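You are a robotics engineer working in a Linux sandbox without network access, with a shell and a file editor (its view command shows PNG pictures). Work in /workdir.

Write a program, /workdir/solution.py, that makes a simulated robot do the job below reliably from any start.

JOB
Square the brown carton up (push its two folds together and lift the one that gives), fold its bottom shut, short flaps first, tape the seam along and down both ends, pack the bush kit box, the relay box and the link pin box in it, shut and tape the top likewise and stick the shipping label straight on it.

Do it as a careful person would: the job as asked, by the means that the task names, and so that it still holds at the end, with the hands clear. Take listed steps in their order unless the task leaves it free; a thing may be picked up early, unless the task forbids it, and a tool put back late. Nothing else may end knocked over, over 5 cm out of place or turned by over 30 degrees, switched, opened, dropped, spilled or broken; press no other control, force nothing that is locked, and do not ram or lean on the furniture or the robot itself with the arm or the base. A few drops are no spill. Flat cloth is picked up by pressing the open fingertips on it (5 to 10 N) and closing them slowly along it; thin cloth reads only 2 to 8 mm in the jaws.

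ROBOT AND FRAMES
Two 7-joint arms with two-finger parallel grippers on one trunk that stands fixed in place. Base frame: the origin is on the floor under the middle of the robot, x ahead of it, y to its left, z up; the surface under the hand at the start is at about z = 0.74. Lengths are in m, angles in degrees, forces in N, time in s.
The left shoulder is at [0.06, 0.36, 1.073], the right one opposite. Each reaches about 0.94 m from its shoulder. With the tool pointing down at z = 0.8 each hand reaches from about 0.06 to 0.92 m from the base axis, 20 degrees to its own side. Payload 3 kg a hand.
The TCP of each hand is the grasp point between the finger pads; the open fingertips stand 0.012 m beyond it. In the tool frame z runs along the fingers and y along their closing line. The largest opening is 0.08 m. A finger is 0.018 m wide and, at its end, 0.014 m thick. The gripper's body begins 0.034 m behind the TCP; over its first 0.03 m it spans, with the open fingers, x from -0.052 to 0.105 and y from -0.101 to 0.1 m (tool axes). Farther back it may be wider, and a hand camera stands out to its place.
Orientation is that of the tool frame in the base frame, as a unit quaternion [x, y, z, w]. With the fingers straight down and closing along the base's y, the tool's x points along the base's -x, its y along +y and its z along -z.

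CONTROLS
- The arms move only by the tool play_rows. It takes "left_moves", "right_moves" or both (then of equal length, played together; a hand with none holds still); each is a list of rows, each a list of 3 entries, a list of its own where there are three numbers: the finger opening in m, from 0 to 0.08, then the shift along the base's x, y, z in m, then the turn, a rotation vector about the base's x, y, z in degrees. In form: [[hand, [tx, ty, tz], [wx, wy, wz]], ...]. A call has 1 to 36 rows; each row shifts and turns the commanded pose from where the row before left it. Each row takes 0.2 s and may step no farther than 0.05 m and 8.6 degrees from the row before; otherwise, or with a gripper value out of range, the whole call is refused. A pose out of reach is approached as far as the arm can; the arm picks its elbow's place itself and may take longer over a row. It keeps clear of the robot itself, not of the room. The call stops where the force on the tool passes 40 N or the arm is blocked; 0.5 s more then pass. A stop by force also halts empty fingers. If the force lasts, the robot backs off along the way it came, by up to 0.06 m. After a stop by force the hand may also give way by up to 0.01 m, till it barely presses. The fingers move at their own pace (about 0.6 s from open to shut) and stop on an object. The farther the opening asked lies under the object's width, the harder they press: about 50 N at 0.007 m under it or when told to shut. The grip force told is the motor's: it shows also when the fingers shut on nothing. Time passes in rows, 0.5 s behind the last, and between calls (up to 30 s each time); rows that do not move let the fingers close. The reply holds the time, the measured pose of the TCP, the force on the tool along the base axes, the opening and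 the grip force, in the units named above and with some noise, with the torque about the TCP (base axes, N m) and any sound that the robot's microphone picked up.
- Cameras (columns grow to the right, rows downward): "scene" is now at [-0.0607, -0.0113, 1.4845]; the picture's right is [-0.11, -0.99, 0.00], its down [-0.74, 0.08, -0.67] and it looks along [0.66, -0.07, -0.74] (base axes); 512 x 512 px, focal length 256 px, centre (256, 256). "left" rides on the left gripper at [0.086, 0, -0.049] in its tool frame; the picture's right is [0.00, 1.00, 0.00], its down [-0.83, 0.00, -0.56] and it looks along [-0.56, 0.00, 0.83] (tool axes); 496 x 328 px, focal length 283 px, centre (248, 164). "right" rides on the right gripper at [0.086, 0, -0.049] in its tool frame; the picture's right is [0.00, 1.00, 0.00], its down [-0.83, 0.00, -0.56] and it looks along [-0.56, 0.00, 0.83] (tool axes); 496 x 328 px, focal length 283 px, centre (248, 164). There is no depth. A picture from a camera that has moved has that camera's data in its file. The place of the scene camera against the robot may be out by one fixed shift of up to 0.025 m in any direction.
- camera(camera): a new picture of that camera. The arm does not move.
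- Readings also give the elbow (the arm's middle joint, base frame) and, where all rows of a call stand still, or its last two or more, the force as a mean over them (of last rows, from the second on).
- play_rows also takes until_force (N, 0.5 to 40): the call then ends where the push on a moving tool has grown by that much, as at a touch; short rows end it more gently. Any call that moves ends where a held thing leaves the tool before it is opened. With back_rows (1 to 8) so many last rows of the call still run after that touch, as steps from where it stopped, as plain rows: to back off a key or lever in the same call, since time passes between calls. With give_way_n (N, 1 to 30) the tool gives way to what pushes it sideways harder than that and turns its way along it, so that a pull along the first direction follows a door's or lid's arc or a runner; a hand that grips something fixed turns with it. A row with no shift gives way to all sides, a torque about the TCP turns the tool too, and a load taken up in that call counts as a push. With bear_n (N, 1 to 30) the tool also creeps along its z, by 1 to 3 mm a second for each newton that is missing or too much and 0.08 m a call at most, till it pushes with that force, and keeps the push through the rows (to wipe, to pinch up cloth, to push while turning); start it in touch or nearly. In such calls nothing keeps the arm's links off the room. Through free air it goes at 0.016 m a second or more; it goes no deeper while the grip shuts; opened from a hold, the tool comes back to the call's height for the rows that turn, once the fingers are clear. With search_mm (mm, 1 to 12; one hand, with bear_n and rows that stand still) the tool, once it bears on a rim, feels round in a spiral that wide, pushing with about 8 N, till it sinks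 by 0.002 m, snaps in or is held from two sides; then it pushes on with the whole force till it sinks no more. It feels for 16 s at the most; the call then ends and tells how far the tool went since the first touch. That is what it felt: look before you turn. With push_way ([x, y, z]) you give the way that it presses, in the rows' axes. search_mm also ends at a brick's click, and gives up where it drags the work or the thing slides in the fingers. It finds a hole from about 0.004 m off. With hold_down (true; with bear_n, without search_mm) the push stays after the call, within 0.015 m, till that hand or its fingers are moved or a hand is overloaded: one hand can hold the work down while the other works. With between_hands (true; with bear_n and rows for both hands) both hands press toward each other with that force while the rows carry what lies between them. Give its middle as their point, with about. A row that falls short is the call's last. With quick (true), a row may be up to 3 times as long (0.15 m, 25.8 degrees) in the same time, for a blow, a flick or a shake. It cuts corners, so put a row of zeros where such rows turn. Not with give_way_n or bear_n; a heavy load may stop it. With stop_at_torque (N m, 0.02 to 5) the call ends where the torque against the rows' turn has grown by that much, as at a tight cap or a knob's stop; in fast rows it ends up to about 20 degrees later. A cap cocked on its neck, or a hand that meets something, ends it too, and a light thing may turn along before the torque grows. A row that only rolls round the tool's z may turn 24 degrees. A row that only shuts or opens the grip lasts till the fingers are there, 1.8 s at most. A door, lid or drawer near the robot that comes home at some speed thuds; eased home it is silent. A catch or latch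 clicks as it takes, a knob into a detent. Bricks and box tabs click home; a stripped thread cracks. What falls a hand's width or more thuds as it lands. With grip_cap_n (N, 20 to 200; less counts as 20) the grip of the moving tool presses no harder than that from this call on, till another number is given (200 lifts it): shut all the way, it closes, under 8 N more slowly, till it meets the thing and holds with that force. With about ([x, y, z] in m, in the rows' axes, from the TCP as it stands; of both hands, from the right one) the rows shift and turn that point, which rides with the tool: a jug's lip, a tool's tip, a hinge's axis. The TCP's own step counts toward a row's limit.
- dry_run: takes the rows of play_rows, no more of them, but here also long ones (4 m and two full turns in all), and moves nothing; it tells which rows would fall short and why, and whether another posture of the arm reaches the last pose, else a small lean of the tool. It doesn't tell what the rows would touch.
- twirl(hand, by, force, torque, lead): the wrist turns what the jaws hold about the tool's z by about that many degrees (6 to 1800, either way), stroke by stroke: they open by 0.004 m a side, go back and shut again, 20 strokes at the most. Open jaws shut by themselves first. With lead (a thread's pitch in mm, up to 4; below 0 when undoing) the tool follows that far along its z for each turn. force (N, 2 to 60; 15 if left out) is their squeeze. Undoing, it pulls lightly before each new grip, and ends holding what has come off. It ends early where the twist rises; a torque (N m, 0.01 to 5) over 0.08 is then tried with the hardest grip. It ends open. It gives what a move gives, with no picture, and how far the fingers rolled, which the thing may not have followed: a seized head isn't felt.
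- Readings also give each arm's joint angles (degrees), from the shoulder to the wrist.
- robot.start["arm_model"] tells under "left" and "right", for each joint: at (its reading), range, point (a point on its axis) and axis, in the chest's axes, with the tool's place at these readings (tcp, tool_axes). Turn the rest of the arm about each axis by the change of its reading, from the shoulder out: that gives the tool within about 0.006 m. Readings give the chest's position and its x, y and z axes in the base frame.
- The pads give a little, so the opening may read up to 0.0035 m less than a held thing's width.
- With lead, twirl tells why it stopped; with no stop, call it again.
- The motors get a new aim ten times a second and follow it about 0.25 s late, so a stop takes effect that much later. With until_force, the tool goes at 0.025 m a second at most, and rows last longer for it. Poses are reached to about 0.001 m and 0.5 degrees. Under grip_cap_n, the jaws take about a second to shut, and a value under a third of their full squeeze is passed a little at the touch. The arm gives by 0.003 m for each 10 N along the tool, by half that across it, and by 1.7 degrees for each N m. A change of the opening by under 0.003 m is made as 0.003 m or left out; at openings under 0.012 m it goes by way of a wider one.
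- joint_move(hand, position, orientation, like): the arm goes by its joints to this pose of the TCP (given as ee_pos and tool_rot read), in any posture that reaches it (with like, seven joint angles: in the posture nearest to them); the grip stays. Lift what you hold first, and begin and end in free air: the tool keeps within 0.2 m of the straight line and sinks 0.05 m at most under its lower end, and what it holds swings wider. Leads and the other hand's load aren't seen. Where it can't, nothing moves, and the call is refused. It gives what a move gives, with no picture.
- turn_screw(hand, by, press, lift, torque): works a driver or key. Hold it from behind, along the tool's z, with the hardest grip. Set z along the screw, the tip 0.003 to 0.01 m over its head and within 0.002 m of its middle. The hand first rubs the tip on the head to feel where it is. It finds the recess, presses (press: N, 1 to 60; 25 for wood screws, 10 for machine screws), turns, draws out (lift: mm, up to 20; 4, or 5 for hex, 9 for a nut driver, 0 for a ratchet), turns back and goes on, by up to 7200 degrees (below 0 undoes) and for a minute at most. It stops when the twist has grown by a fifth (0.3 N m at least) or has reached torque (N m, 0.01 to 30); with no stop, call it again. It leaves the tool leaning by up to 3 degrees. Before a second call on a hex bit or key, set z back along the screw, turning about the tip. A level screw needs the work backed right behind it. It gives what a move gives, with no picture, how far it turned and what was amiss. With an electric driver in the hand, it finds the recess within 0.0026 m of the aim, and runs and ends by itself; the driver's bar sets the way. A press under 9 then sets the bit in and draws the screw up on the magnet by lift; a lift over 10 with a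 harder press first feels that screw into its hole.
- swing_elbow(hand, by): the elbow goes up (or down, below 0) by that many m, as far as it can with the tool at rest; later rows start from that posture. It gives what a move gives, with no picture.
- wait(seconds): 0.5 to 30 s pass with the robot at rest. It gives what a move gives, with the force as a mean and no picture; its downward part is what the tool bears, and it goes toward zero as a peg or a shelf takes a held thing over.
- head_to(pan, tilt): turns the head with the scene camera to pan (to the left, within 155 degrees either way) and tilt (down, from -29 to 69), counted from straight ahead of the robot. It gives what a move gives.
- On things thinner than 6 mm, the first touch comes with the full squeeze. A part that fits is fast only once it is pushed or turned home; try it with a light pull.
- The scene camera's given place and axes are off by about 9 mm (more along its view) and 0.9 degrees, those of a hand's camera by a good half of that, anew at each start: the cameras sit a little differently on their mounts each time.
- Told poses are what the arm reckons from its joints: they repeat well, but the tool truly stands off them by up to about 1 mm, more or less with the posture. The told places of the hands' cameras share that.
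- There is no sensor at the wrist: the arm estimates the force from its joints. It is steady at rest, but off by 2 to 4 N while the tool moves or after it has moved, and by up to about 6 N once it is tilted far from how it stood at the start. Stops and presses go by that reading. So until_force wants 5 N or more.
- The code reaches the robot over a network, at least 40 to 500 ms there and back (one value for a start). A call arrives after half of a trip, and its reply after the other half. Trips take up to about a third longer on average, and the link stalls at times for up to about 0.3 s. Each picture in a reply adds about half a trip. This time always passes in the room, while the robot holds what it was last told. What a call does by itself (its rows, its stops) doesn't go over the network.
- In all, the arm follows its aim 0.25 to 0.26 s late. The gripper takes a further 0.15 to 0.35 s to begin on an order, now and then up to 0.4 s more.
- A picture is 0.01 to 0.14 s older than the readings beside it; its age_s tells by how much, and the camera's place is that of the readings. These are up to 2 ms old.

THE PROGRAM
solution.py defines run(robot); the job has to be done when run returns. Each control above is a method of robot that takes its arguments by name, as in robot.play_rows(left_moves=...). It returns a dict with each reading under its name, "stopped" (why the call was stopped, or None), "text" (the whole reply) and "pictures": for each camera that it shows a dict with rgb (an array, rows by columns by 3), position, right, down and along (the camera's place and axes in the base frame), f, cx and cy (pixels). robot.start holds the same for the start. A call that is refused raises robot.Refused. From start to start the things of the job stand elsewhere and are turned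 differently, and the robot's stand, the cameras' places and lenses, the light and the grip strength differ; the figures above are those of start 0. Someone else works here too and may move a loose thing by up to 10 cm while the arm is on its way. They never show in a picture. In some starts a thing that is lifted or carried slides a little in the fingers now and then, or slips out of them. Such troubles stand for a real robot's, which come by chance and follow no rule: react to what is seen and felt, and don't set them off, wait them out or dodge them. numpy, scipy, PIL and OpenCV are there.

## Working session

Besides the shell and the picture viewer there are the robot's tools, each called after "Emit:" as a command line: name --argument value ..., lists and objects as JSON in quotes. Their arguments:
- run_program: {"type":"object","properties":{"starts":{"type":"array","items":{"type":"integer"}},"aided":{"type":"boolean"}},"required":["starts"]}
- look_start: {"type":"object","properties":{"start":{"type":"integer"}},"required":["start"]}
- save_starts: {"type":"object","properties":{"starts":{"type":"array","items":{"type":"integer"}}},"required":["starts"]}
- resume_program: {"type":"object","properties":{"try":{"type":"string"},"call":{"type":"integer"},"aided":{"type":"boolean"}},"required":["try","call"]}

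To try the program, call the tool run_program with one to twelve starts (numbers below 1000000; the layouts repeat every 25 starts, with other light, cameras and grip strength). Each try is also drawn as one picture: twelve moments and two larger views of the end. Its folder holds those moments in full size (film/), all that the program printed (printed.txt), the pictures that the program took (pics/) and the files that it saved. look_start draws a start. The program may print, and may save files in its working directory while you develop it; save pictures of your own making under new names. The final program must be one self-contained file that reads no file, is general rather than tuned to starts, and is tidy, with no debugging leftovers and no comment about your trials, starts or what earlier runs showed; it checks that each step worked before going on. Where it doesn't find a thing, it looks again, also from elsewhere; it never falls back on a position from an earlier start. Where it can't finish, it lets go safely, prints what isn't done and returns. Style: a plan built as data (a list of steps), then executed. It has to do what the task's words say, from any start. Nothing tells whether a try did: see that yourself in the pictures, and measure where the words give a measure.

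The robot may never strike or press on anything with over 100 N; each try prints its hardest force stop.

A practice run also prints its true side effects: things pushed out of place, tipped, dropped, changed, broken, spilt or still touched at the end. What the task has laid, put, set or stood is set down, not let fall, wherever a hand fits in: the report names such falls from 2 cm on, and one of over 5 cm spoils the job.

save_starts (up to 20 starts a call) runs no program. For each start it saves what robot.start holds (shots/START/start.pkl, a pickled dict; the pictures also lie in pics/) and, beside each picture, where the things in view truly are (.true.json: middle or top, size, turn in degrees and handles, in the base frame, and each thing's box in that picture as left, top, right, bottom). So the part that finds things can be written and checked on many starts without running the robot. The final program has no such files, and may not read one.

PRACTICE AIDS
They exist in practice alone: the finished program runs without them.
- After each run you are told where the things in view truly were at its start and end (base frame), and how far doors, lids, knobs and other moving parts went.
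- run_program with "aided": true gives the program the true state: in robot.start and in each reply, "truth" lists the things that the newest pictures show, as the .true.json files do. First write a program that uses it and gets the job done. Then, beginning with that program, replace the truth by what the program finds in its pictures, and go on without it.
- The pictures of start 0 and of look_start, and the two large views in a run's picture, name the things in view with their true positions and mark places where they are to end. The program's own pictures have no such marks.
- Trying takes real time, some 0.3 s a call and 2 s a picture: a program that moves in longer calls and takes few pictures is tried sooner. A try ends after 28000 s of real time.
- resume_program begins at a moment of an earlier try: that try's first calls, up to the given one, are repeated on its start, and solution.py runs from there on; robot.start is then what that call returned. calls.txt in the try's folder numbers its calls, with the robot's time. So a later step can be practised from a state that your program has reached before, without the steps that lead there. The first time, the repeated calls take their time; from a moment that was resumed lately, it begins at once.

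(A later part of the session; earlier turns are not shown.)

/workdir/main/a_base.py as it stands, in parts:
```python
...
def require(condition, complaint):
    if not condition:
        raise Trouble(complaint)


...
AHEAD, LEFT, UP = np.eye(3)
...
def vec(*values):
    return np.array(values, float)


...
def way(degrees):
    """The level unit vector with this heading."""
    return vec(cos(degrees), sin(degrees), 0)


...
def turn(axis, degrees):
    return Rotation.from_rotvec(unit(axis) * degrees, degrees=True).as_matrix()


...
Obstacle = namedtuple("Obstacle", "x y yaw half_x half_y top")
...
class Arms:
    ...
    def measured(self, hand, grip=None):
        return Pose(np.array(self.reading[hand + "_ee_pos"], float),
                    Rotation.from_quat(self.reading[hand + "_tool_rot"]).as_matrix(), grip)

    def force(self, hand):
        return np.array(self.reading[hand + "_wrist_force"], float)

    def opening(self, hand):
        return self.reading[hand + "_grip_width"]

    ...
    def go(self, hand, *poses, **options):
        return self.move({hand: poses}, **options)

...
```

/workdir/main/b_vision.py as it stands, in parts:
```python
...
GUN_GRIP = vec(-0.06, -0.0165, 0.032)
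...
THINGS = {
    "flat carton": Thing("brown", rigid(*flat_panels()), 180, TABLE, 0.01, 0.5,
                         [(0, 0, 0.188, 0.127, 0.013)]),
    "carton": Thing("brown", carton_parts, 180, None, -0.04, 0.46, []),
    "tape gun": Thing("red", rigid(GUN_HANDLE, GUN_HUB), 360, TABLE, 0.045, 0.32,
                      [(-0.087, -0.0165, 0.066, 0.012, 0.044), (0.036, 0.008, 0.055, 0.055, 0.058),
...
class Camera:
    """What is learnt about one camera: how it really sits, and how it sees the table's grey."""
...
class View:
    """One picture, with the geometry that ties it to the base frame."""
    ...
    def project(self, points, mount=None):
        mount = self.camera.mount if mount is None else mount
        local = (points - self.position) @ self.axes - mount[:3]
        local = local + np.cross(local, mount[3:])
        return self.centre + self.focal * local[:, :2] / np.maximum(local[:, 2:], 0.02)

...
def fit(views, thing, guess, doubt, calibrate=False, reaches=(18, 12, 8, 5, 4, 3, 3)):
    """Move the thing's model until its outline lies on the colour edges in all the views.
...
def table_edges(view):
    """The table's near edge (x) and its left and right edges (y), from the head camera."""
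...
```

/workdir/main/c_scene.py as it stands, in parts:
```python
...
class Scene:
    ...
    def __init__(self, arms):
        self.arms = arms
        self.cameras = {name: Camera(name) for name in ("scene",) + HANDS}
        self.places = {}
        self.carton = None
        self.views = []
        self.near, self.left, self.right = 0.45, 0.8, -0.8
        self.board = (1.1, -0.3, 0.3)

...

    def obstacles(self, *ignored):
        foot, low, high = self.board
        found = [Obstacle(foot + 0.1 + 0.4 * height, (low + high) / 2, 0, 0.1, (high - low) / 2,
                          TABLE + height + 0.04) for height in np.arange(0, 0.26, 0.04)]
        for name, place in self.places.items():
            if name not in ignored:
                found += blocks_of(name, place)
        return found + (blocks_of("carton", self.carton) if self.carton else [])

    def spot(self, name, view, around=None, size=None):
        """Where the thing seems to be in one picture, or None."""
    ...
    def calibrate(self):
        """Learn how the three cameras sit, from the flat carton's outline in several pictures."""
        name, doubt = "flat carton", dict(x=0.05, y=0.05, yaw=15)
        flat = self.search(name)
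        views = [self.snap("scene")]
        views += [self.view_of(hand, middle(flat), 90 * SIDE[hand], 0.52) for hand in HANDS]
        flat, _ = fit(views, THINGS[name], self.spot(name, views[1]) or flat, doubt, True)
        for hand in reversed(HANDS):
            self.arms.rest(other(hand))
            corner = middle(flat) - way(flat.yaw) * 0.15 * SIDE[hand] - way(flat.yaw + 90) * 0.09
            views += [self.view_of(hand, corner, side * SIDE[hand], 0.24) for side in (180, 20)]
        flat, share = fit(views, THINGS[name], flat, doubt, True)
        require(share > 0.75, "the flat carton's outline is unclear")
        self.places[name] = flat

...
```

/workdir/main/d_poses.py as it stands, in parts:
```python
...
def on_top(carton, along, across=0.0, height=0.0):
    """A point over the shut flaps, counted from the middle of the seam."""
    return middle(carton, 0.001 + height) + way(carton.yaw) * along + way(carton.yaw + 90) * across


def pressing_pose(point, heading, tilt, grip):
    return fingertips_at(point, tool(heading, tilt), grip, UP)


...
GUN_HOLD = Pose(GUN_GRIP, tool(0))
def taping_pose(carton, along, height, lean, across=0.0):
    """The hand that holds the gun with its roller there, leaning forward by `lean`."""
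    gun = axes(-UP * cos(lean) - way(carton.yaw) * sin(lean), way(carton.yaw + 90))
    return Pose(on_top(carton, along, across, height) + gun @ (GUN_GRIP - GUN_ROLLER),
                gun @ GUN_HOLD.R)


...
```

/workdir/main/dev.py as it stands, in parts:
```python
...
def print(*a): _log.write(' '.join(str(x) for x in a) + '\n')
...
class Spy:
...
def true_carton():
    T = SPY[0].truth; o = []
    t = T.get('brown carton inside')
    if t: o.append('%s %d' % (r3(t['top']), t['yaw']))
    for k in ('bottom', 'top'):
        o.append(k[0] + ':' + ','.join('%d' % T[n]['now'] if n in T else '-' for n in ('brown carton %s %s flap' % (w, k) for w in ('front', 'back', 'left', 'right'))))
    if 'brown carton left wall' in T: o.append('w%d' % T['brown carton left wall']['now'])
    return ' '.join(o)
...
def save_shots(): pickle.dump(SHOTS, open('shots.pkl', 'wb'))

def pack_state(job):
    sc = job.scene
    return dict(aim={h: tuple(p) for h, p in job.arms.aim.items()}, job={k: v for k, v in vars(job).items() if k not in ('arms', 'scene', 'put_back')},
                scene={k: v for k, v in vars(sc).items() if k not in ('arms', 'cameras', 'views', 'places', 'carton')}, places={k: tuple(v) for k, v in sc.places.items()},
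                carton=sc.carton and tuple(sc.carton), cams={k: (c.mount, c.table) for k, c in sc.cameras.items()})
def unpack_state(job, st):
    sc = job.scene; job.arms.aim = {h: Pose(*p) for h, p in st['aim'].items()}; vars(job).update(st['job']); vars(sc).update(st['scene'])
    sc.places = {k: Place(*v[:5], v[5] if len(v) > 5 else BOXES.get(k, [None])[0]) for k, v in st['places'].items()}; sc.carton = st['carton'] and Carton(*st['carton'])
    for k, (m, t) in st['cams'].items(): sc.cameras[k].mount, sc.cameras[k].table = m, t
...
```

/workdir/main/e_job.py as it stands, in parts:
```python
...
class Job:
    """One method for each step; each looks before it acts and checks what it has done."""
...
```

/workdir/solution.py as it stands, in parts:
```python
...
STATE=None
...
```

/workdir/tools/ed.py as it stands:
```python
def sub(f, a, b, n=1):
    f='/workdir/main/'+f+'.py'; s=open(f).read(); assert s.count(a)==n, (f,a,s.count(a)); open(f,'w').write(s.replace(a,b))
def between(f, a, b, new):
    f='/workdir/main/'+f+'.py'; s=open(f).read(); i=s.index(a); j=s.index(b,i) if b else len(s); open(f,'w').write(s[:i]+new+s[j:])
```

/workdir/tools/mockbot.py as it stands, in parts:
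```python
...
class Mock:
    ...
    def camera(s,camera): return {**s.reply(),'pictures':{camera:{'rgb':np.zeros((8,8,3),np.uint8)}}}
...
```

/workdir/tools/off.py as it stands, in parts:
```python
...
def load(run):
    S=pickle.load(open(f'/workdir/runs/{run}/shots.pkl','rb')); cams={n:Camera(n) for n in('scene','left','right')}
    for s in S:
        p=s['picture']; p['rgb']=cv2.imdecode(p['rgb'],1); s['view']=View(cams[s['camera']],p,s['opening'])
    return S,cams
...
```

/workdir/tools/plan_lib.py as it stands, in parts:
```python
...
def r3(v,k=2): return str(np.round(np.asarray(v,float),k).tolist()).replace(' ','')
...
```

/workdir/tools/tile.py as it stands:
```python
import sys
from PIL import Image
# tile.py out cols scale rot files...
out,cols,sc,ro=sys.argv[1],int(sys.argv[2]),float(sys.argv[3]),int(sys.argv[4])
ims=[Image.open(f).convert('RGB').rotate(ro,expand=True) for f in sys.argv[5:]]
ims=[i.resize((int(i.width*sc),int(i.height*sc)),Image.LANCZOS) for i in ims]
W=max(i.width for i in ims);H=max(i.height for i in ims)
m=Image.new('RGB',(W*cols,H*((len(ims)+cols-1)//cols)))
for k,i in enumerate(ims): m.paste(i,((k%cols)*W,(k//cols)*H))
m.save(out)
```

```bash
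cd /workdir && cut -c1-175 runs/074_start4/log.txt; echo; cut -c1-175 runs/074_start0/log.txt
```

```text
[0] find the things #0 t0 real 0
   fit flat carton [0.74,0.053] -89.6 q0.97 err -0.0 0.9 0.4
   fit flat carton [0.74,0.053] -89.4 q0.97 err -0.3 1.0 0.6
   fit relay box [0.574,0.24] 7.9 q1.00 err -0.2 0.3 8.9
   fit bush kit box [0.667,-0.236] 60.9 q1.00 err -1.4 1.7 0.9
   fit link pin box [0.897,0.127] -81.2 q1.00 err -1.2 -0.1 0.8
   fit tape gun [0.79,0.398] -7.3 q1.00 err 6.8 -2.8 -1.3
   fit label [0.796,-0.291] 19.8 q1.00 err -3.7 1.4 -0.2
   fit label [0.8,-0.293] 20.1 q1.00 err 0.2 -1.1 0.1
   site [0.66,0.04] table [0.525,0.7,-0.6] [0.98,-0.105,0.36]
[1] move the boxes out of the way #37 t73 real 55
   fit relay box [0.573,0.24] -0.9 q1.00 err -0.9 0.1 0.1
   fit bush kit box [0.668,-0.239] 60.6 q0.93 err 0.2 -1.0 0.6
[2] make room round the flat carton #59 t128 real 105
   fit flat carton [0.74,0.055] -89.4 q0.96 err -0.4 3.3 0.6
   fit flat carton [0.691,0.049] -89.6 q0.96 err -1.5 2.9 0.4
[3] move the boxes that it hemmed in #73 t160 real 134
   fit link pin box [0.898,0.128] -81.6 q1.00 err -0.1 1.1 0.4
   TROUBLE #80 the fingers met something @ clear_boxes:1322,set_aside:1306
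Could not move the boxes that it hemmed in: the fingers met something
[3] move the boxes that it hemmed in #84 t192 real 162
   fit link pin box [0.856,0.1] -84.2 q0.92 err -0.0 1.7 -0.2
   fit link pin box [0.855,0.099] -84.3 q1.00 err -0.9 0.6 -0.3
[4] square the carton up #100 t235 real 205
   fit carton [0.6685,0.0392] 51.4 z0.917 [-9,1,2,2] q0.74 | true [0.661,0.029,0.911] -130 b:0,0,0,0 t:0,0,0,0 w98
[5] turn the carton's ends to the hands #117 t282 real 258
   fit carton [0.6633,0.0564] 90.1 z0.917 [5,0,3,4] q0.82 | true [0.662,0.063,0.911] -90 b:0,0,0,0 t:0,0,0,0 w84
[6] fold the short bottom flaps #132 t307 real 281
   fit carton [0.693,0.061] 90.2 z0.917 [3,35,3,94] q0.63 | true [0.691,0.063,0.911] -90 b:32,-1,88,81 t:0,1,0,0 w87
[7] turn the carton for taping #147 t346 real 319
   fit carton [0.6605,0.0394] 26.2 z0.917 [4,42,2,114] q0.73 | true [0.663,0.04,0.911] -155 b:31,0,88,81 t:0,1,0,0 w87
[8] fold the long bottom flaps #162 t371 real 342
   fit carton [0.657,0.0503] 26.5 z0.917 [2,55,42,84] q0.78 | true [0.657,0.051,0.911] -154 b:42,39,86,86 t:1,0,0,0 w89
[9] tape the bottom #174 t399 real 367
   fit tape gun [0.781,0.401] -5.8 q0.99 err -1.7 0.3 0.2
(-0.134, -0.06, -15) [0.0,0.0] [0.1,-5.8] [-2.6,13.0] 0
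press 8.0 lag [0.0,-1.6,-0.3]
press 8.2 lag [0.3,-0.7,-0.2]
press 6.0 lag [1.0,-0.5,-0.1]
press 1.4 lag [1.8,0.6,0.3]
press 1.9 lag [2.3,0.5,0.3]
press 1.5 lag [2.8,0.9,0.4]
press 0.8 lag [2.6,0.7,0.6]
(-0.1, 0.02, -15) [0.0053,0.0] [1.3,-3.7] [0.9,12.9] 2
press 8.0 lag [0.2,-1.1,-0.7]
press 7.8 lag [0.6,-1.0,-0.8]
press 7.3 lag [0.2,-1.1,-0.6]
press 3.1 lag [0.4,-0.7,-2.5]
press 1.0 lag [0.3,-0.4,-2.9]
press 1.1 lag [0.3,-0.4,-3.3]
press 0.3 lag [-0.2,-0.9,-3.6]
(-0.085, 0.012, -15) [0.0053,-0.0028] [-0.9,2.8] [0.9,12.8] 3
(0.08, 0.011, 35) [0.0053,-0.0028] [-0.9,3.9] [-0.8,0.8] 12
(0.133, -0.009, 50) [0.0053,-0.0028] [2.1,-4.5] [-3.7,17.3] 13
press 8.0 lag [-0.1,0.5,-1.8]
press 7.9 lag [0.2,0.7,-1.8]
press 5.6 lag [-0.6,-0.1,-2.3]
press 1.2 lag [-1.2,-1.5,-3.6]
press 2.0 lag [-1.3,-1.6,-3.1]
press 0.4 lag [-1.6,-1.6,-2.0]
(0.118, -0.06, 50) [-0.0022,-0.0028] [7.0,-2.8] [-4.0,17.4] 16
(0.118, -0.06, 44) [-0.0022,-0.0028] [11.8,-2.2] [-4.0,16.9] 16
(0.1195, -0.06, 39) [-0.0022,-0.0028] [14.0,-1.2] [-5.9,17.4] 16
(0.12069999999999999, -0.06, 35) [-0.0022,-0.0028] [16.3,2.0] [-7.1,17.4] 16
(0.1219, -0.06, 31) [-0.0022,-0.0028] [18.2,5.6] [-7.1,17.7] 16
(0.12309999999999999, -0.06, 27) [-0.0022,-0.0028] [17.3,8.8] [-6.5,17.5] 16
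   TROUBLE #222 the tape is not cut @ tape:1515,require:19
Could not tape the bottom: the tape is not cut
   #223 heard snap, rip
   #224 heard snap
   #225 STOP stopped in row 7 (left hand): the held thing left the tool; the commanded pose is now the  [0,0,1] [-2,0,3]
Could not get clear: stopped in row 7 (left hand): the held thing left the tool; the commanded pose is now the measured one
e 1857, in run
    try: print('GAVE UP' if execute(job, [wrapped(i, s) for i, s in enumerate(PLAN)]) else 'DONE')
                            ~~~~~~~^^^^^^^^^^^^^^^^^^^^^^^^^^^^^^^^^^^^^^^^^^^^^^^^^^
  File "solution.py", line 1742, in execute
    step.action(job, *step.arguments)
    ~~~~~~~~~~~^^^^^^^^^^^^^^^^^^^^^^
  File "solution.py", line 1847, in action
    pickle.dump({**pack_state(job), 'n': robot.n, 'step': i}, open(name, 'wb')); STEP[0] = step.goal; robot.verbose = i in VERBOSE; robot.trace = i in TRACE
    ~~~~~~~~~~~^^^^^^^^^^^^^^^^^^^^^^^^^^^^^^^^^^^^^^^^^^^^^^^^^^^^^^^^^^^^^^^^
_pickle.PicklingError: Can't pickle <class '<run_path>.Pose'>: import of module '<run_path>' failed

end #225 t518 real 558

[0] find the things #0 t0 real 0
   fit flat carton [0.482,-0.767] -97.1 q0.27 err -225.0 -757.9 -0.1
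   #14 STOP stopped (right hand): the force on the tool passed its limit at 191 N (the readings are fr [-1,0,-1] [1,10,0]
   TROUBLE #14 stopped (right hand): the force on the tool passed its limit at 191 N (the readings are from after the stop); the commanded pose is now the measured one @ surve
Could not find the things: stopped (right hand): the force on the tool passed its limit at 191 N (the readings are from after the stop); the commanded pose is now the measured
[0] find the things #15 t21 real 16
   fit flat carton [0.468,-0.748] -100.1 q0.36 err -238.5 -739.5 -3.1
   #26 STOP stopped (right hand): the force on the tool passed its limit at 549 N (the readings are fr [-2,0,-1] [-4,14,5]
   TROUBLE #26 stopped (right hand): the force on the tool passed its limit at 549 N (the readings are from after the stop); the commanded pose is now the measured one @ surve
Could not find the things: stopped (right hand): the force on the tool passed its limit at 549 N (the readings are from after the stop); the commanded pose is now the measured
[0] find the things #27 t36 real 29
   fit flat carton [0.706,-0.01] -96.4 q0.97 err -0.5 -0.9 0.6
   fit flat carton [0.707,-0.009] -96.7 q0.96 err 0.3 0.4 0.3
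   fit relay box [0.654,0.243] -90.0 q0.00 err 4.2 -1.8 -52.0
   fit bush kit box [0.806,-0.333] 0.5 q1.00 err -0.8 0.3 -4.5
   fit link pin box [0.826,0.263] 0.0 q0.00 err 1.6 -1.6 10.0
   fit tape gun [0.829,0.397] -2.3 q1.00 err 10.8 1.8 1.7
   fit label [0.927,-0.272] 19.3 q1.00 err -5.8 2.6 0.3
   fit label [0.933,-0.276] 18.8 q0.99 err -0.5 -0.6 -0.2
   site [0.68,0.04] table [0.58,0.65,-0.65] [0.955,-0.07,0.275]
[1] move the boxes out of the way #61 t93 real 73
   fit relay box [0.649,0.244] -37.4 q1.00 err -0.6 -1.0 0.6
   fit bush kit box [0.807,-0.334] 4.8 q0.99 err -0.1 -1.1 -0.2
   fit link pin box [0.824,0.264] -10.1 q0.92 err -0.0 -0.8 -0.1
[2] make room round the flat carton #97 t172 real 148
   fit flat carton [0.704,-0.008] -96.3 q0.95 err -2.1 0.7 0.7
[3] move the boxes that it hemmed in #101 t179 real 155
[4] square the carton up #101 t179 real 155
   fit carton [0.6914,0.0469] 50.9 z0.917 [-9,1,1,1] q0.80 | true [0.683,0.037,0.911] -130 b:0,0,0,0 t:0,0,0,0 w97
[5] turn the carton's ends to the hands #117 t224 real 208
   fit carton [0.682,0.0557] 90.2 z0.917 [6,1,2,2] q0.83 | true [0.681,0.064,0.911] -90 b:0,0,0,0 t:0,0,0,0 w83
[6] fold the short bottom flaps #132 t246 real 228
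   fit carton [0.7226,0.063] 91.5 z0.917 [4,9,27,91] q0.28 | true [0.743,0.064,0.909] -90 b:29,-1,87,80 t:-19,1,0,0 w87
   fit carton [0.7228,0.0626] 90.7 z0.917 [1,54,-16,93] q0.48 | true [0.743,0.064,0.909] -90 b:29,-1,87,80 t:-19,1,0,0 w87
[7] turn the carton for taping #156 t295 real 274
   TROUBLE #156 no upright flap is within reach @ swivel:1397,require:19
Could not turn the carton for taping: no upright flap is within reach
   fit carton [0.7228,0.0627] 90.7 z0.917 [2,52,-16,102] q0.49 | true [0.743,0.064,0.909] -90 b:29,-1,87,80 t:-19,1,0,0 w87
[7] turn the carton for taping #164 t308 real 283
   TROUBLE #164 no upright flap is within reach @ swivel:1397,require:19
Could not turn the carton for taping: no upright flap is within reach
   fit carton [0.723,0.0626] 90.6 z0.917 [2,53,-16,110] q0.50 | true [0.743,0.064,0.909] -90 b:29,-1,87,80 t:-19,1,0,0 w87
[7] turn the carton for taping #172 t321 real 293
   TROUBLE #172 no upright flap is within reach @ swivel:1397,require:19
Could not turn the carton for taping: no upright flap is within reach
   fit carton [0.7228,0.0629] 90.7 z0.917 [2,53,-16,119] q0.51 | true [0.743,0.064,0.909] -90 b:29,-1,87,80 t:-19,1,0,0 w87
[7] turn the carton for taping #180 t332 real 301
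   TROUBLE #180 no upright flap is within reach @ swivel:1397,require:19
end #180 t332 real 301
```

```bash
cd /workdir && ls runs/074_start0/pics | head -8; ls runs/074_start4/film; sed -n 1,16p runs/074_start0/calls.txt | tr '\n' ';'; f=$(ls runs/074_start0/pics/*scene.png | head -1); python tools/tile.py view/a.png 2 1.0 0 $f $(ls runs/074_start0/pics/*right.png | head -1) runs/074_start4/film/10*.png runs/074_start4/film/11*.png
```

```text
000_left.json
000_left.png
000_right.json
000_right.png
000_scene.json
000_scene.png
006_scene.json
006_scene.png
00_0s.png
01_13s.png
02_43s.png
03_68s.png
04_93s.png
05_121s.png
06_156s.png
07_202s.png
08_259s.png
09_352s.png
10_433s.png
11_518s.png
1 1.2 s head_to;2 2.0 s play_rows;3 4.1 s joint_move;4 5.6 s joint_move;5 5.7 s camera;6 6.2 s camera;7 8.6 s joint_move;8 10.2 s play_rows;9 10.3 s camera;10 12.8 s joint_move;11 13.6 s play_rows;12 13.7 s camera;13 16.5 s joint_move;14 18.4 s joint_move;15 20.7 s joint_move;16 21.8 s head_to;
```

View /workdir/view/a.png

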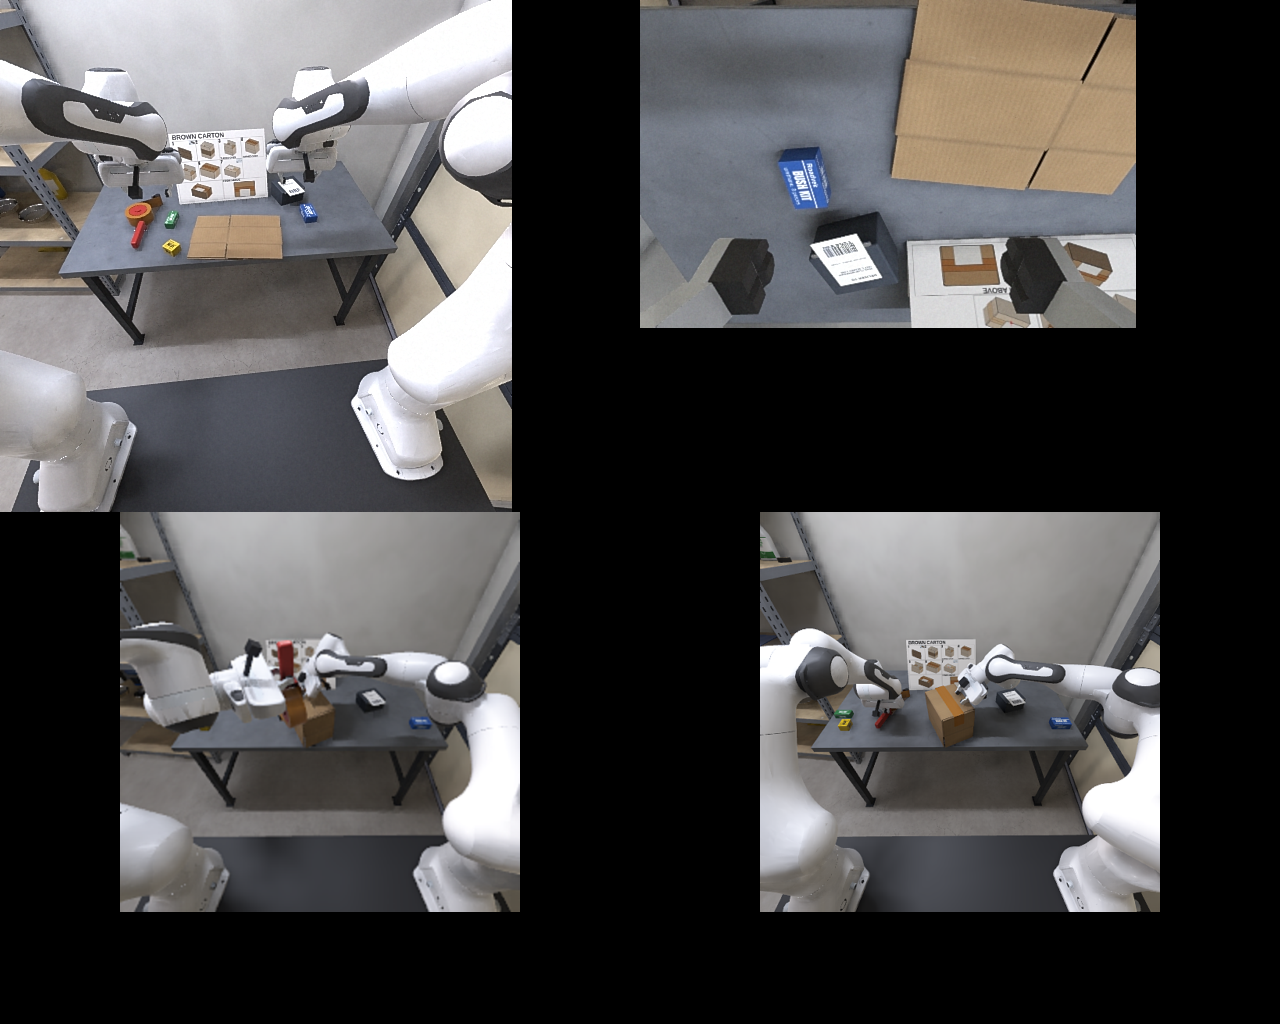

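```bash
cd /workdir && cat > /tmp/t3.py <<'E'
exec(open('/workdir/tools/plan_lib.py').read())
tiles=[]
for s in (0,3,4,9,13,18,21,23):
    st=pickle.load(open(f'/workdir/shots/{s}/start.pkl','rb')); v=View(Camera('scene'),st['pictures']['scene']); im=np.ascontiguousarray(st['pictures']['scene']['rgb'][...,::-1]).copy()
    near,l,r=table_edges(v); print(s,r3([near,l,r]))
    for y,c in ((l,(0,255,0)),(r,(0,255,0)),(l+.1,(0,255,255)),(r-.1,(0,255,255)),(l+.2,(0,0,255)),(r-.2,(0,0,255)),(l+.3,(255,0,0)),(r-.3,(255,0,0))):
        p=v.project(np.array([[0.5,y,0],[1.6,y,0]])).round().astype(int); cv2.line(im,tuple(map(int,p[0])),tuple(map(int,p[1])),c,1)
    tiles.append(im[60:420])
cv2.imwrite('/workdir/view/a.png',np.vstack([np.hstack(tiles[i:i+3]) for i in (0,3)]))
E
python /tmp/t3.py
```

```text
0 [0.59,0.65,-0.67]
3 [0.54,0.59,-0.73]
4 [0.54,0.71,-0.62]
9 [0.54,0.52,-0.84]
13 [0.57,0.73,-0.6]
18 [0.56,0.74,-0.62]
21 [0.56,0.57,-0.76]
23 [0.56,0.75,-0.6]
```

View /workdir/view/a.png

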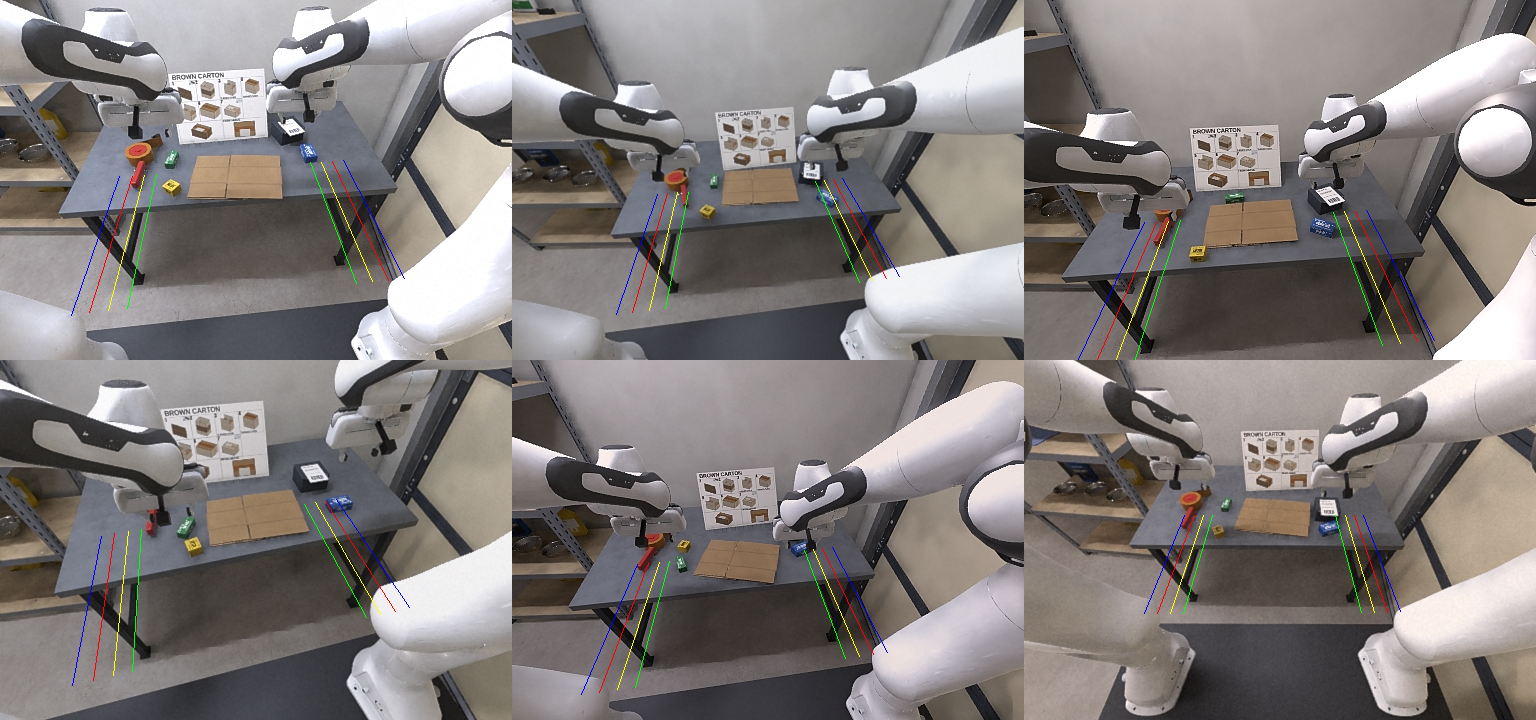

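```bash
cd /workdir && python - <<'E'
exec(open('tools/ed.py').read())
sub('c_scene','self.near, self.left, self.right = 0.45, 0.8, -0.8','self.near, self.left, self.right = 0.5, 0.5, -0.5')
sub('c_scene','''        for name, place in self.places.items():
            if name not in ignored:''','''        found += [Obstacle(0.7, y, 0, 1, 0.1, 2) for y in (self.left + 0.28, self.right - 0.28)]
        for name, place in self.places.items():
            if name not in ignored:''')
sub('c_scene','''    def obstacles(self, *ignored):
''','''    def obstacles(self, *ignored):
        """The leaflet's board, the room to both sides of the table, and the things on it."""
''')
sub('c_scene','''        flat, _ = fit(views, THINGS[name], self.spot(name, views[1]) or flat, doubt, True)
''','''        flat, share = fit(views, THINGS[name], self.spot(name, views[1]) or flat, doubt, True)
        require(share > 0.6, "the flat carton's outline is unclear")
''')
sub('dev',"job={k: v for k, v in vars(job).items() if k not in ('arms', 'scene', 'put_back')}","job={k: v for k, v in vars(job).items() if k not in ('arms', 'scene', 'put_back', 'taken_at')}")
E
grep -h -B4 -A2 "snap" runs/05[5-9]*/log.txt runs/06[0-4]*/log.txt | cut -c1-140 | tail -60; ls src | tr '\n' ' '; sed -n 214,226p runs/074_start4/calls.txt | tr '\n' ';'
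```

```text
   #234 heard rip, rip, rip, rip, rip
   #235 heard rip, rip, rip, rip
seam [-1.0,-1.6] [-0.2,0.7]
far end [4.0,-3.9] [-5.0,12.8]
   #239 heard snap
cut [13.7,4.4] [-7.8,12.6]
   held tape gun [0.1,-0.5,-0.8] [0.1,-0.1] q1.00
--
0.1170 -0.040 52 [8.3,-2.8] T-1.54 q7 104  rip
0.1170 -0.060 52 [7.2,-2.5] T-1.39 q7 103 
0.1170 -0.060 48 [8.0,-6.0] T-1.44 q7 97 
0.1180 -0.060 45 [5.6,-5.6] T-1.25 q7 95 
   #251 heard snap
0.1190 -0.060 42 [6.8,-5.5] T-1.05 q7 91  snap
0.1210 -0.060 39 [8.5,-1.6] T-0.92 q7 88 
0.1235 -0.010 48 [2.2,-4.7] T-0.56 q7 104 
0.1235 -0.060 48 [2.1,-3.8] T-0.59 q7 100 
0.1220 -0.060 37 [8.1,-2.8] T-1.10 q7 85 
0.1200 -0.010 48 [5.4,-4.7] T-0.97 q7 103  rip
0.1200 -0.060 48 [5.0,-3.5] T-1.15 q7 98 
   #262 heard snap
0.1220 -0.060 37 [10.2,-2.1] T-1.44 q7 85  snap
0.1170 -0.010 48 [6.1,-5.1] T-1.13 q7 102  rip
0.1170 -0.060 48 [5.1,-2.8] T-1.41 q7 98  rip
   #267 heard snap
0.1220 -0.060 37 [9.2,-3.6] T-1.13 q7 85  snap
0.1235 -0.010 54 [2.6,-3.7] T-0.72 q7 111 
0.1235 -0.060 54 [2.0,-4.4] T-0.56 q7 107 
--
   #241 heard rip, rip, rip, rip
(0.08, 0.011, 35) [0.009,-0.0003] [-0.4,4.2] [-1.8,0.5] 12
(0.133, -0.009, 50) [0.009,-0.0003] [1.7,-4.8] [-1.8,15.3] 13
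(0.118, -0.06, 50) [-0.003,-0.0003] [7.6,-2.4] [-0.8,15.6] 15
   #252 heard snap
(0.118, -0.06, 44) [-0.003,-0.0003] [8.2,-6.0] [-0.8,15.1] 15
(0.155, 0.04, 30) [-0.003,-0.0003] [1.9,-6.6] [-0.5,15.4] 15
ex1.py ex10.py ex11.py ex12.py ex13.py ex14.py ex15.py ex16.py ex17.py ex18.py ex19.py ex2.py ex20.py ex21.py ex22.py ex23.py ex24.py ex25.py ex26.py ex27.py ex28.py ex29.py ex3.py ex30.py ex31.py ex32.py ex33.py ex34.py ex35.py ex36.py ex4.py ex5.py ex6.py ex7.py ex8.py ex9.py g1.py kin.py lib0.py 214 494.6 s play_rows;215 495.7 s play_rows;216 496.7 s play_rows;217 500.0 s play_rows;218 501.8 s play_rows;219 503.5 s play_rows;220 504.9 s play_rows;221 506.3 s play_rows;222 507.9 s play_rows;223 509.9 s play_rows;224 514.9 s play_rows;225 517.9 s play_rows;
```

```bash
cd /workdir && python - <<'E'
import cv2
im=cv2.imread('runs/074_start4/film.png'); print(im.shape); cv2.imwrite('view/a.png',im[600:])
E
cat src/ex36.py | head -50; grep -l "snap" runs/*/log.txt runs/*/printed.txt 2>/dev/null | tr '\n' ' '
```

```text
(1000, 1280, 3)
def run(robot):
    b=Bot(robot); b.grip={'left':0.06,'right':0.06}
    top=b.last['clock']>200; HL=0.8435 if top else 0.9175; HS=HL-0.004
    KT=(('top flap',) if top else ('bottom flap',))+('left wall','inside')
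    home={'left':(A(0.6,0.3,1.08),DOWN),'right':(A(0.6,-0.3,1.08),DOWN)}; HQ=[10,5,4,115,0,60,15]
    C=A(0.68,0.03,0) if top else A(0.692,0.0445,0); seam=0 if top else 94; W=A(0.68,0.04,0)
    for h in home: jgo(b,h,*home[h],HQ)
    if top: off=-dirv(seam)*0.112; R=tool(seam,0,-1)@rot(Z,90)
    else: off=dirv(seam+90)*0.0765; R=tool(seam+90,0,1)@rot(Z,90)
    zt=Z*(HL+0.054)
    b.go('left',(C+off+zt+Z*0.07,R,0.04)); b.go('left',(C+off+zt,None)); b.go('left',(None,None,0.0)); way=[]
    for f in np.linspace(0,1,8)[1:]:
        Q=rot(Z,(25-seam)*f); way.append((C+(W-C)*f+Q@off+zt+Z*0.001,Q@R))
    b.go('left',*way); status(b,'turned',1); b.go('left',(None,None,0.04)); b.go('left',(b.cmd['left'][0]+Z*0.07,None),(A(0.6,0.25,1.1),None)); b.tr(name='t',keys=KT)
    d=dirv(25); n=dirv(115)
    def flap(hd,half,hz,ang,r,tilt,g,side=1,up=0,out=0):
        m=dirv(hd); t=np.radians(ang); R=tool(hd,tilt,-1); e=m*np.sin(t)+Z*np.cos(t); o=(-m*np.cos(t)+Z*np.sin(t))*side
        tip=W+Z*(hz+up)-m*(half+out)+e*r+o*0.002
        return tip-R[:,2]*0.012+R[:,0]*0.009*np.clip(o@R[:,0]*6,-1,1),R,g
    def pair(tag,hl,half,hz,ang,r,tilt,g,look=False,step=0.01,**kw):
        b.both([flap(hl,half,hz,ang,r,tilt,g,**kw)],[flap(hl+180,half,hz,ang,r,tilt,g,**kw)],step=step); status(b,tag+str(ang))
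        if look: b.tr(name=tag+str(ang),keys=KT)
    def enter(hl,half,hz,ang,r,tilt,g,ql,qr,**kw):
        for h,hd,q in(('left',hl,ql),('right',hl+180,qr)): p,R,_=flap(hd,half,hz,ang,r,tilt,g,**kw); jgo(b,h,p,R,q)
    def lift(): b.both([(b.cmd['left'][0]+Z*0.12,None)],[(b.cmd['right'][0]+Z*0.12,None)],step=0.02)
    QL=[-12,16,26,123,60,45,-124]; QR=[20,45,0,70,30,70,-60]
    if not top:
        enter(-65,0.0765,HL,-20,0.058,20,0.06,QL,QR,side=-1,up=0.08)
        pair('s',-65,0.0765,HL,6,0.058,20,0.06,side=-1,up=0.06,step=0.04)
        for a in(6,-15,-30,-45,-60,-80,-100,-80,-60,-40): pair('s',-65,0.0765,HL,a,0.058,20,0.06,a in(-100,-40),side=-1)
        lift()
    enter(205,0.112,HS,-10,0.06,0,0.04,[-5,62,55,55,-45,85,-120],[-10,30,50,115,-30,45,10],up=0.05)
    for a,r,t in((-10,0.06,0),(0,0.06,0),(20,0.06,4),(40,0.055,8),(60,0.05,10),(80,0.045,10),(92,0.04,10),(100,0.04,10)): pair('f',205,0.112,HS,a,r,t,0.04,a in(40,92,100))
    lift(); b.tr(name='short',keys=KT)
    for h in home: b.go(h,(b.cmd[h][0]+A(-0.03,0.12 if h=='left' else -0.12,0.03),None))
    enter(-65,0.0765,HL,-55,0.06,40,0.08,QL,QR,up=0.1,out=0.025)
    pair('l',-65,0.0765,HL,-55,0.06,40,0.08,out=0.025,step=0.03)
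    for a,r,t in((-35,0.06,42),(-15,0.06,45),(5,0.06,50),(25,0.06,55),(42,0.06,55),(55,0.055,55),(72,0.05,55),(93,0.05,55)): pair('l',-65,0.0765,HL,a,r,t,0.08,a in(5,42,93))
    lift(); b.tr(name='long',keys=KT)
runs/037_start0/log.txt runs/039_start0/log.txt runs/061_start4/log.txt runs/063_start4/log.txt runs/064_start4/log.txt runs/074_start4/log.txt 
```

View /workdir/view/a.png

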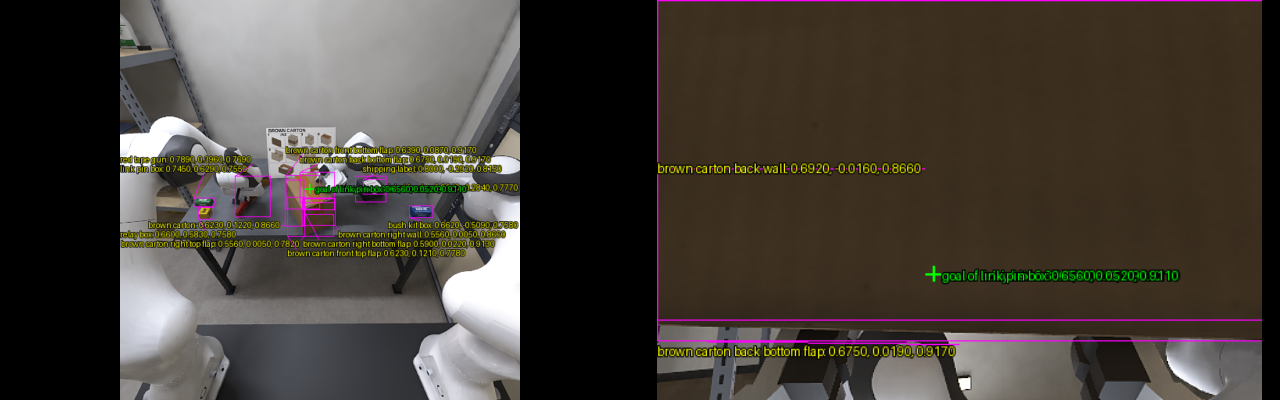

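```bash
cd /workdir && cut -c1-110 runs/063_start4/log.txt | tail -52; grep -B6 -A3 snap runs/037_start0/log.txt runs/039_start0/log.txt | cut -c1-170 | tail -24; grep -n "STATE=" -A60 runs/063_start4/solution.py | tail -38 | cut -c1-190
```

```text
0.1100 0.012 50 [0.9,-0.6] T-0.10 q7 106  rip
0.1220 0.011 52 [0.5,-4.5] T-0.80 q7 110 
0.1290 0.004 52 [1.5,-3.9] T-0.67 q7 111 
0.1300 -0.008 52 [1.3,-4.3] T-0.74 q7 110 
0.1260 -0.009 52 [3.4,-4.3] T-0.88 q7 109 
0.1230 -0.009 52 [6.2,-4.4] T-1.28 q7 108  rip
0.1200 -0.009 52 [8.5,-5.3] T-1.62 q7 107 
0.1170 -0.009 52 [9.4,-4.5] T-1.41 q7 106 
0.1170 -0.025 52 [7.4,-3.2] T-1.59 q7 105  rip
0.1170 -0.040 52 [8.3,-2.8] T-1.54 q7 104  rip
0.1170 -0.060 52 [7.2,-2.5] T-1.39 q7 103 
0.1170 -0.060 48 [8.0,-6.0] T-1.44 q7 97 
0.1180 -0.060 45 [5.6,-5.6] T-1.25 q7 95 
   #251 heard snap
0.1190 -0.060 42 [6.8,-5.5] T-1.05 q7 91  snap
0.1210 -0.060 39 [8.5,-1.6] T-0.92 q7 88 
0.1235 -0.010 48 [2.2,-4.7] T-0.56 q7 104 
0.1235 -0.060 48 [2.1,-3.8] T-0.59 q7 100 
0.1220 -0.060 37 [8.1,-2.8] T-1.10 q7 85 
0.1200 -0.010 48 [5.4,-4.7] T-0.97 q7 103  rip
0.1200 -0.060 48 [5.0,-3.5] T-1.15 q7 98 
   #262 heard snap
0.1220 -0.060 37 [10.2,-2.1] T-1.44 q7 85  snap
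0.1170 -0.010 48 [6.1,-5.1] T-1.13 q7 102  rip
0.1170 -0.060 48 [5.1,-2.8] T-1.41 q7 98  rip
   #267 heard snap
0.1220 -0.060 37 [9.2,-3.6] T-1.13 q7 85  snap
0.1235 -0.010 54 [2.6,-3.7] T-0.72 q7 111 
0.1235 -0.060 54 [2.0,-4.4] T-0.56 q7 107 
0.1220 -0.060 37 [7.1,-2.8] T-0.98 q7 86 
0.1200 -0.010 54 [4.6,-4.7] T-0.64 q7 110 
0.1200 -0.060 54 [1.0,-3.6] T-0.79 q7 107 
0.1220 -0.060 37 [5.8,-5.0] T-0.83 q7 86 
runs/037_start0/log.txt-hold l F[-2, 2, -6] e[3, 1, 2] q[0, 40, 8, 78, 100, 61, 94]; r F[-1, 2, -1] e[1, 0, -1] q[-27, 77, 74, 84, -32, 54, -71];
runs/037_start0/log.txt-t6 s0.113 h0.010 psi48 Fl d-0.5 z-5.9 Tn-0.04; Fr d-0.8 z-1.6 [0, 58, 6, 52, 95, 62, 116]
runs/037_start0/log.txt-    C backB=89.6; C frontB=89.6; C inside@[0.909, 0.173, 0.911],-164.0,None; red tape gun@[0.869, 0.147, 1.058],-156.0,89
runs/037_start0/log.txt-c30 s0.118 h0.009 psi48 Fl d-0.2 z-5.8 Tn-0.01; Fr d-0.9 z-1.5 [0, 60, 6, 49, 94, 63, 118]
runs/037_start0/log.txt-c60 s0.121 h0.005 psi48 Fl d-2.0 z-2.6 Tn0.63; Fr d-0.8 z-1.6 [0, 61, 6, 47, 94, 63, 119]
runs/037_start0/log.txt-c90 s0.122 h0.000 psi48 Fl d-2.7 z0.4 Tn1.11; Fr d-0.7 z-1.6 [0, 62, 6, 46, 94, 63, 120]
runs/037_start0/log.txt:SOUND ['heard: snap']
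runs/037_start0/log.txt-w15 s0.120 h-0.015 psi48 Fl d-0.3 z-3.1 Tn0.53; Fr d-1.2 z-2.3 [0, 62, 6, 47, 95, 63, 117]
runs/037_start0/log.txt-    C backB=89.5; C frontB=89.5; C inside@[0.926, 0.179, 0.911],-162.0,None; red tape gun@[0.875, 0.149, 1.034],-156.0,90
runs/037_start0/log.txt-w30 s0.120 h-0.030 psi48 Fl d-0.5 z-2.6 Tn0.29; Fr d-1.0 z-2.6 [0, 64, 6, 47, 95, 63, 116]
--
runs/039_start0/log.txt-w s0.121 h-0.058 psi48 Fl d2.7 z-5.6 Tn-0.78; Fr d-5.7 z13.4 [0, 67, 7, 44, 94, 63, 114]
runs/039_start0/log.txt-p44 s0.121 h-0.058 psi44 Fl d3.1 z-8.7 Tn-0.79; Fr d-5.2 z13.2 [-1, 62, 8, 52, 96, 63, 107]
runs/039_start0/log.txt:SOUND ['heard: snap']
runs/039_start0/log.txt-p41 s0.121 h-0.058 psi41 Fl d4.1 z-7.5 Tn-0.67; Fr d-6.4 z14.0 [-1, 59, 8, 57, 96, 62, 102]
runs/039_start0/log.txt-p38 s0.122 h-0.058 psi38 Fl d5.9 z-7.0 Tn-0.89; Fr d-6.3 z14.1 [-2, 56, 9, 61, 97, 62, 97]
runs/039_start0/log.txt-p35 s0.123 h-0.058 psi35 Fl d7.1 z-3.8 Tn-0.62; Fr d-6.1 z13.7 [-2, 54, 9, 64, 98, 61, 93]
1713:STATE=b'gASVJwcAAAAAAAB9lCiMA2FpbZR9lCiMBGxlZnSUjBZudW1weS5fY29yZS5tdWx0aWFycmF5lIwMX3JlY29uc3RydWN0lJOUjAVudW1weZSMB25kYXJyYXmUk5RLAIWUQwFilIeUUpQoSwFLA4WUaAeMBWR0eXBllJOUjAJmOJSJiIeUU
1714-LAST=99
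1715-VERBOSE=[]
1716-TRACE=[]
1717-SKIP=[]
1718-TRIES=1
1719-def run(robot):
1720-    st = pickle.loads(base64.b64decode(STATE)); SPY[0] = robot = Spy(robot, 237); job = Job(robot); unpack_state(job, st)
1721-    arms, scene = job.arms, job.scene; carton = scene.carton; ahead = way(carton.yaw)
1722-    arms.aim['left'] = taping_pose(carton, 0.0825, 0.012, 35)._replace(grip=0.0)
1723-    arms.aim['right'] = pressing_pose(on_top(carton, -0.0175, -0.045, -0.004), carton.yaw + 80, 45, 0.06)
1724-    def to(s, h, lean, say=True):
1725-        arms.heard = ''; arms.go('left', taping_pose(carton, s, h, lean), step=0.005, spin=2.5); f = arms.force('left')
1726-        if say: print('%.4f %.3f %d' % (s, h, lean), r3([f @ ahead, f[2]], 1), 'T%.2f' % (np.array(arms.reading['left_ft_torque']) @ way(carton.yaw + 90)), 'q7 %d' % arms.reading['left_
1727-    Spy.verbose = False
1728-    try:
1729-        for st in [(0.11, 0.012, 50), (0.122, 0.011, 52), (0.129, 0.004, 52), (0.13, -0.008, 52), (0.126, -0.009, 52), (0.123, -0.009, 52), (0.12, -0.009, 52), (0.117, -0.009, 52), (0.1
1730-        for lean, s in ((48, 0.1235), (48, 0.12), (48, 0.117), (54, 0.1235), (54, 0.12)):
1731-            to(0.135, -0.06, lean, False); to(0.135, -0.01, lean, False); to(s, -0.01, lean); to(s, -0.06, lean); to(0.122, -0.06, 37)
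1732-        to(0.15, -0.056, 37, False); to(0.155, 0.04, 30, False)
1733-    except Trouble as e: print(e)
```

```bash
cd /workdir && mkdir -p x && cat > x/cut1.py <<'E'
def run(robot):
    st = pickle.loads(base64.b64decode(STATE)); SPY[0] = robot = Spy(robot, 217); job = Job(robot); unpack_state(job, st)
    arms, scene = job.arms, job.scene; carton = scene.carton; ahead = way(carton.yaw); felt = ahead * -0.0022 - UP * 0.0028
    def P(s, h, lean): p = taping_pose(carton, s, h, lean); return p._replace(p=p.p + felt, grip=0.0)
    arms.aim['left'] = P(0.118, -0.06, 50)
    arms.aim['right'] = pressing_pose(on_top(carton, -0.02, -0.045, -0.006), carton.yaw + 80, 45, 0.06)
    def gun():
        robot.camera(camera='scene'); t = robot.truth.get('red tape gun'); m = arms.measured('left')
        print('   gun in hand', r3((vec(*t['centre']) - m.p) @ m.R * 1e3, 1), 'expected', r3((vec(0, 0, 0.029) - GUN_GRIP) @ GUN_HOLD.R * 1e3, 1), {k: v for k, v in t.items() if k not in ('name', 'box')}, 'grip', arms.opening('left'))
    def to(s, h, lean, say=True):
        arms.heard = ''; arms.go('left', P(s, h, lean), step=0.005, spin=2.5); f = arms.force('left')
        if say: print('%.4f %.3f %d' % (s, h, lean), r3([f @ ahead, f @ way(carton.yaw + 90), f[2]], 1), 'T', r3(np.array(arms.reading['left_ft_torque']) @ turn(UP, carton.yaw), 2), arms.heard[7:])
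    try:
        gun(); robot.camera(camera='left'); print(true_carton())
        for s, h, lean in [(0.118, -0.06, 50), (0.118, -0.06, 48), (0.1185, -0.06, 46), (0.119, -0.06, 44), (0.121, -0.06, 42), (0.123, -0.06, 40), (0.126, -0.06, 37), (0.129, -0.06, 33), (0.133, -0.06, 29)]: to(s, h, lean)
        gun()
        for s, h, lean in [(0.133, -0.065, 29), (0.133, -0.055, 29), (0.14, -0.055, 29), (0.15, -0.055, 29)]:
            if 'snap' not in arms.heard: to(s, h, lean)
    except Trouble as e: print(e)
    save_shots()
E
tools/B from=074_start4:9 extra=x/cut1.py
```

```text
resume 074_start4 call 174 | calls.txt: 225 517.9 s play_rows
```

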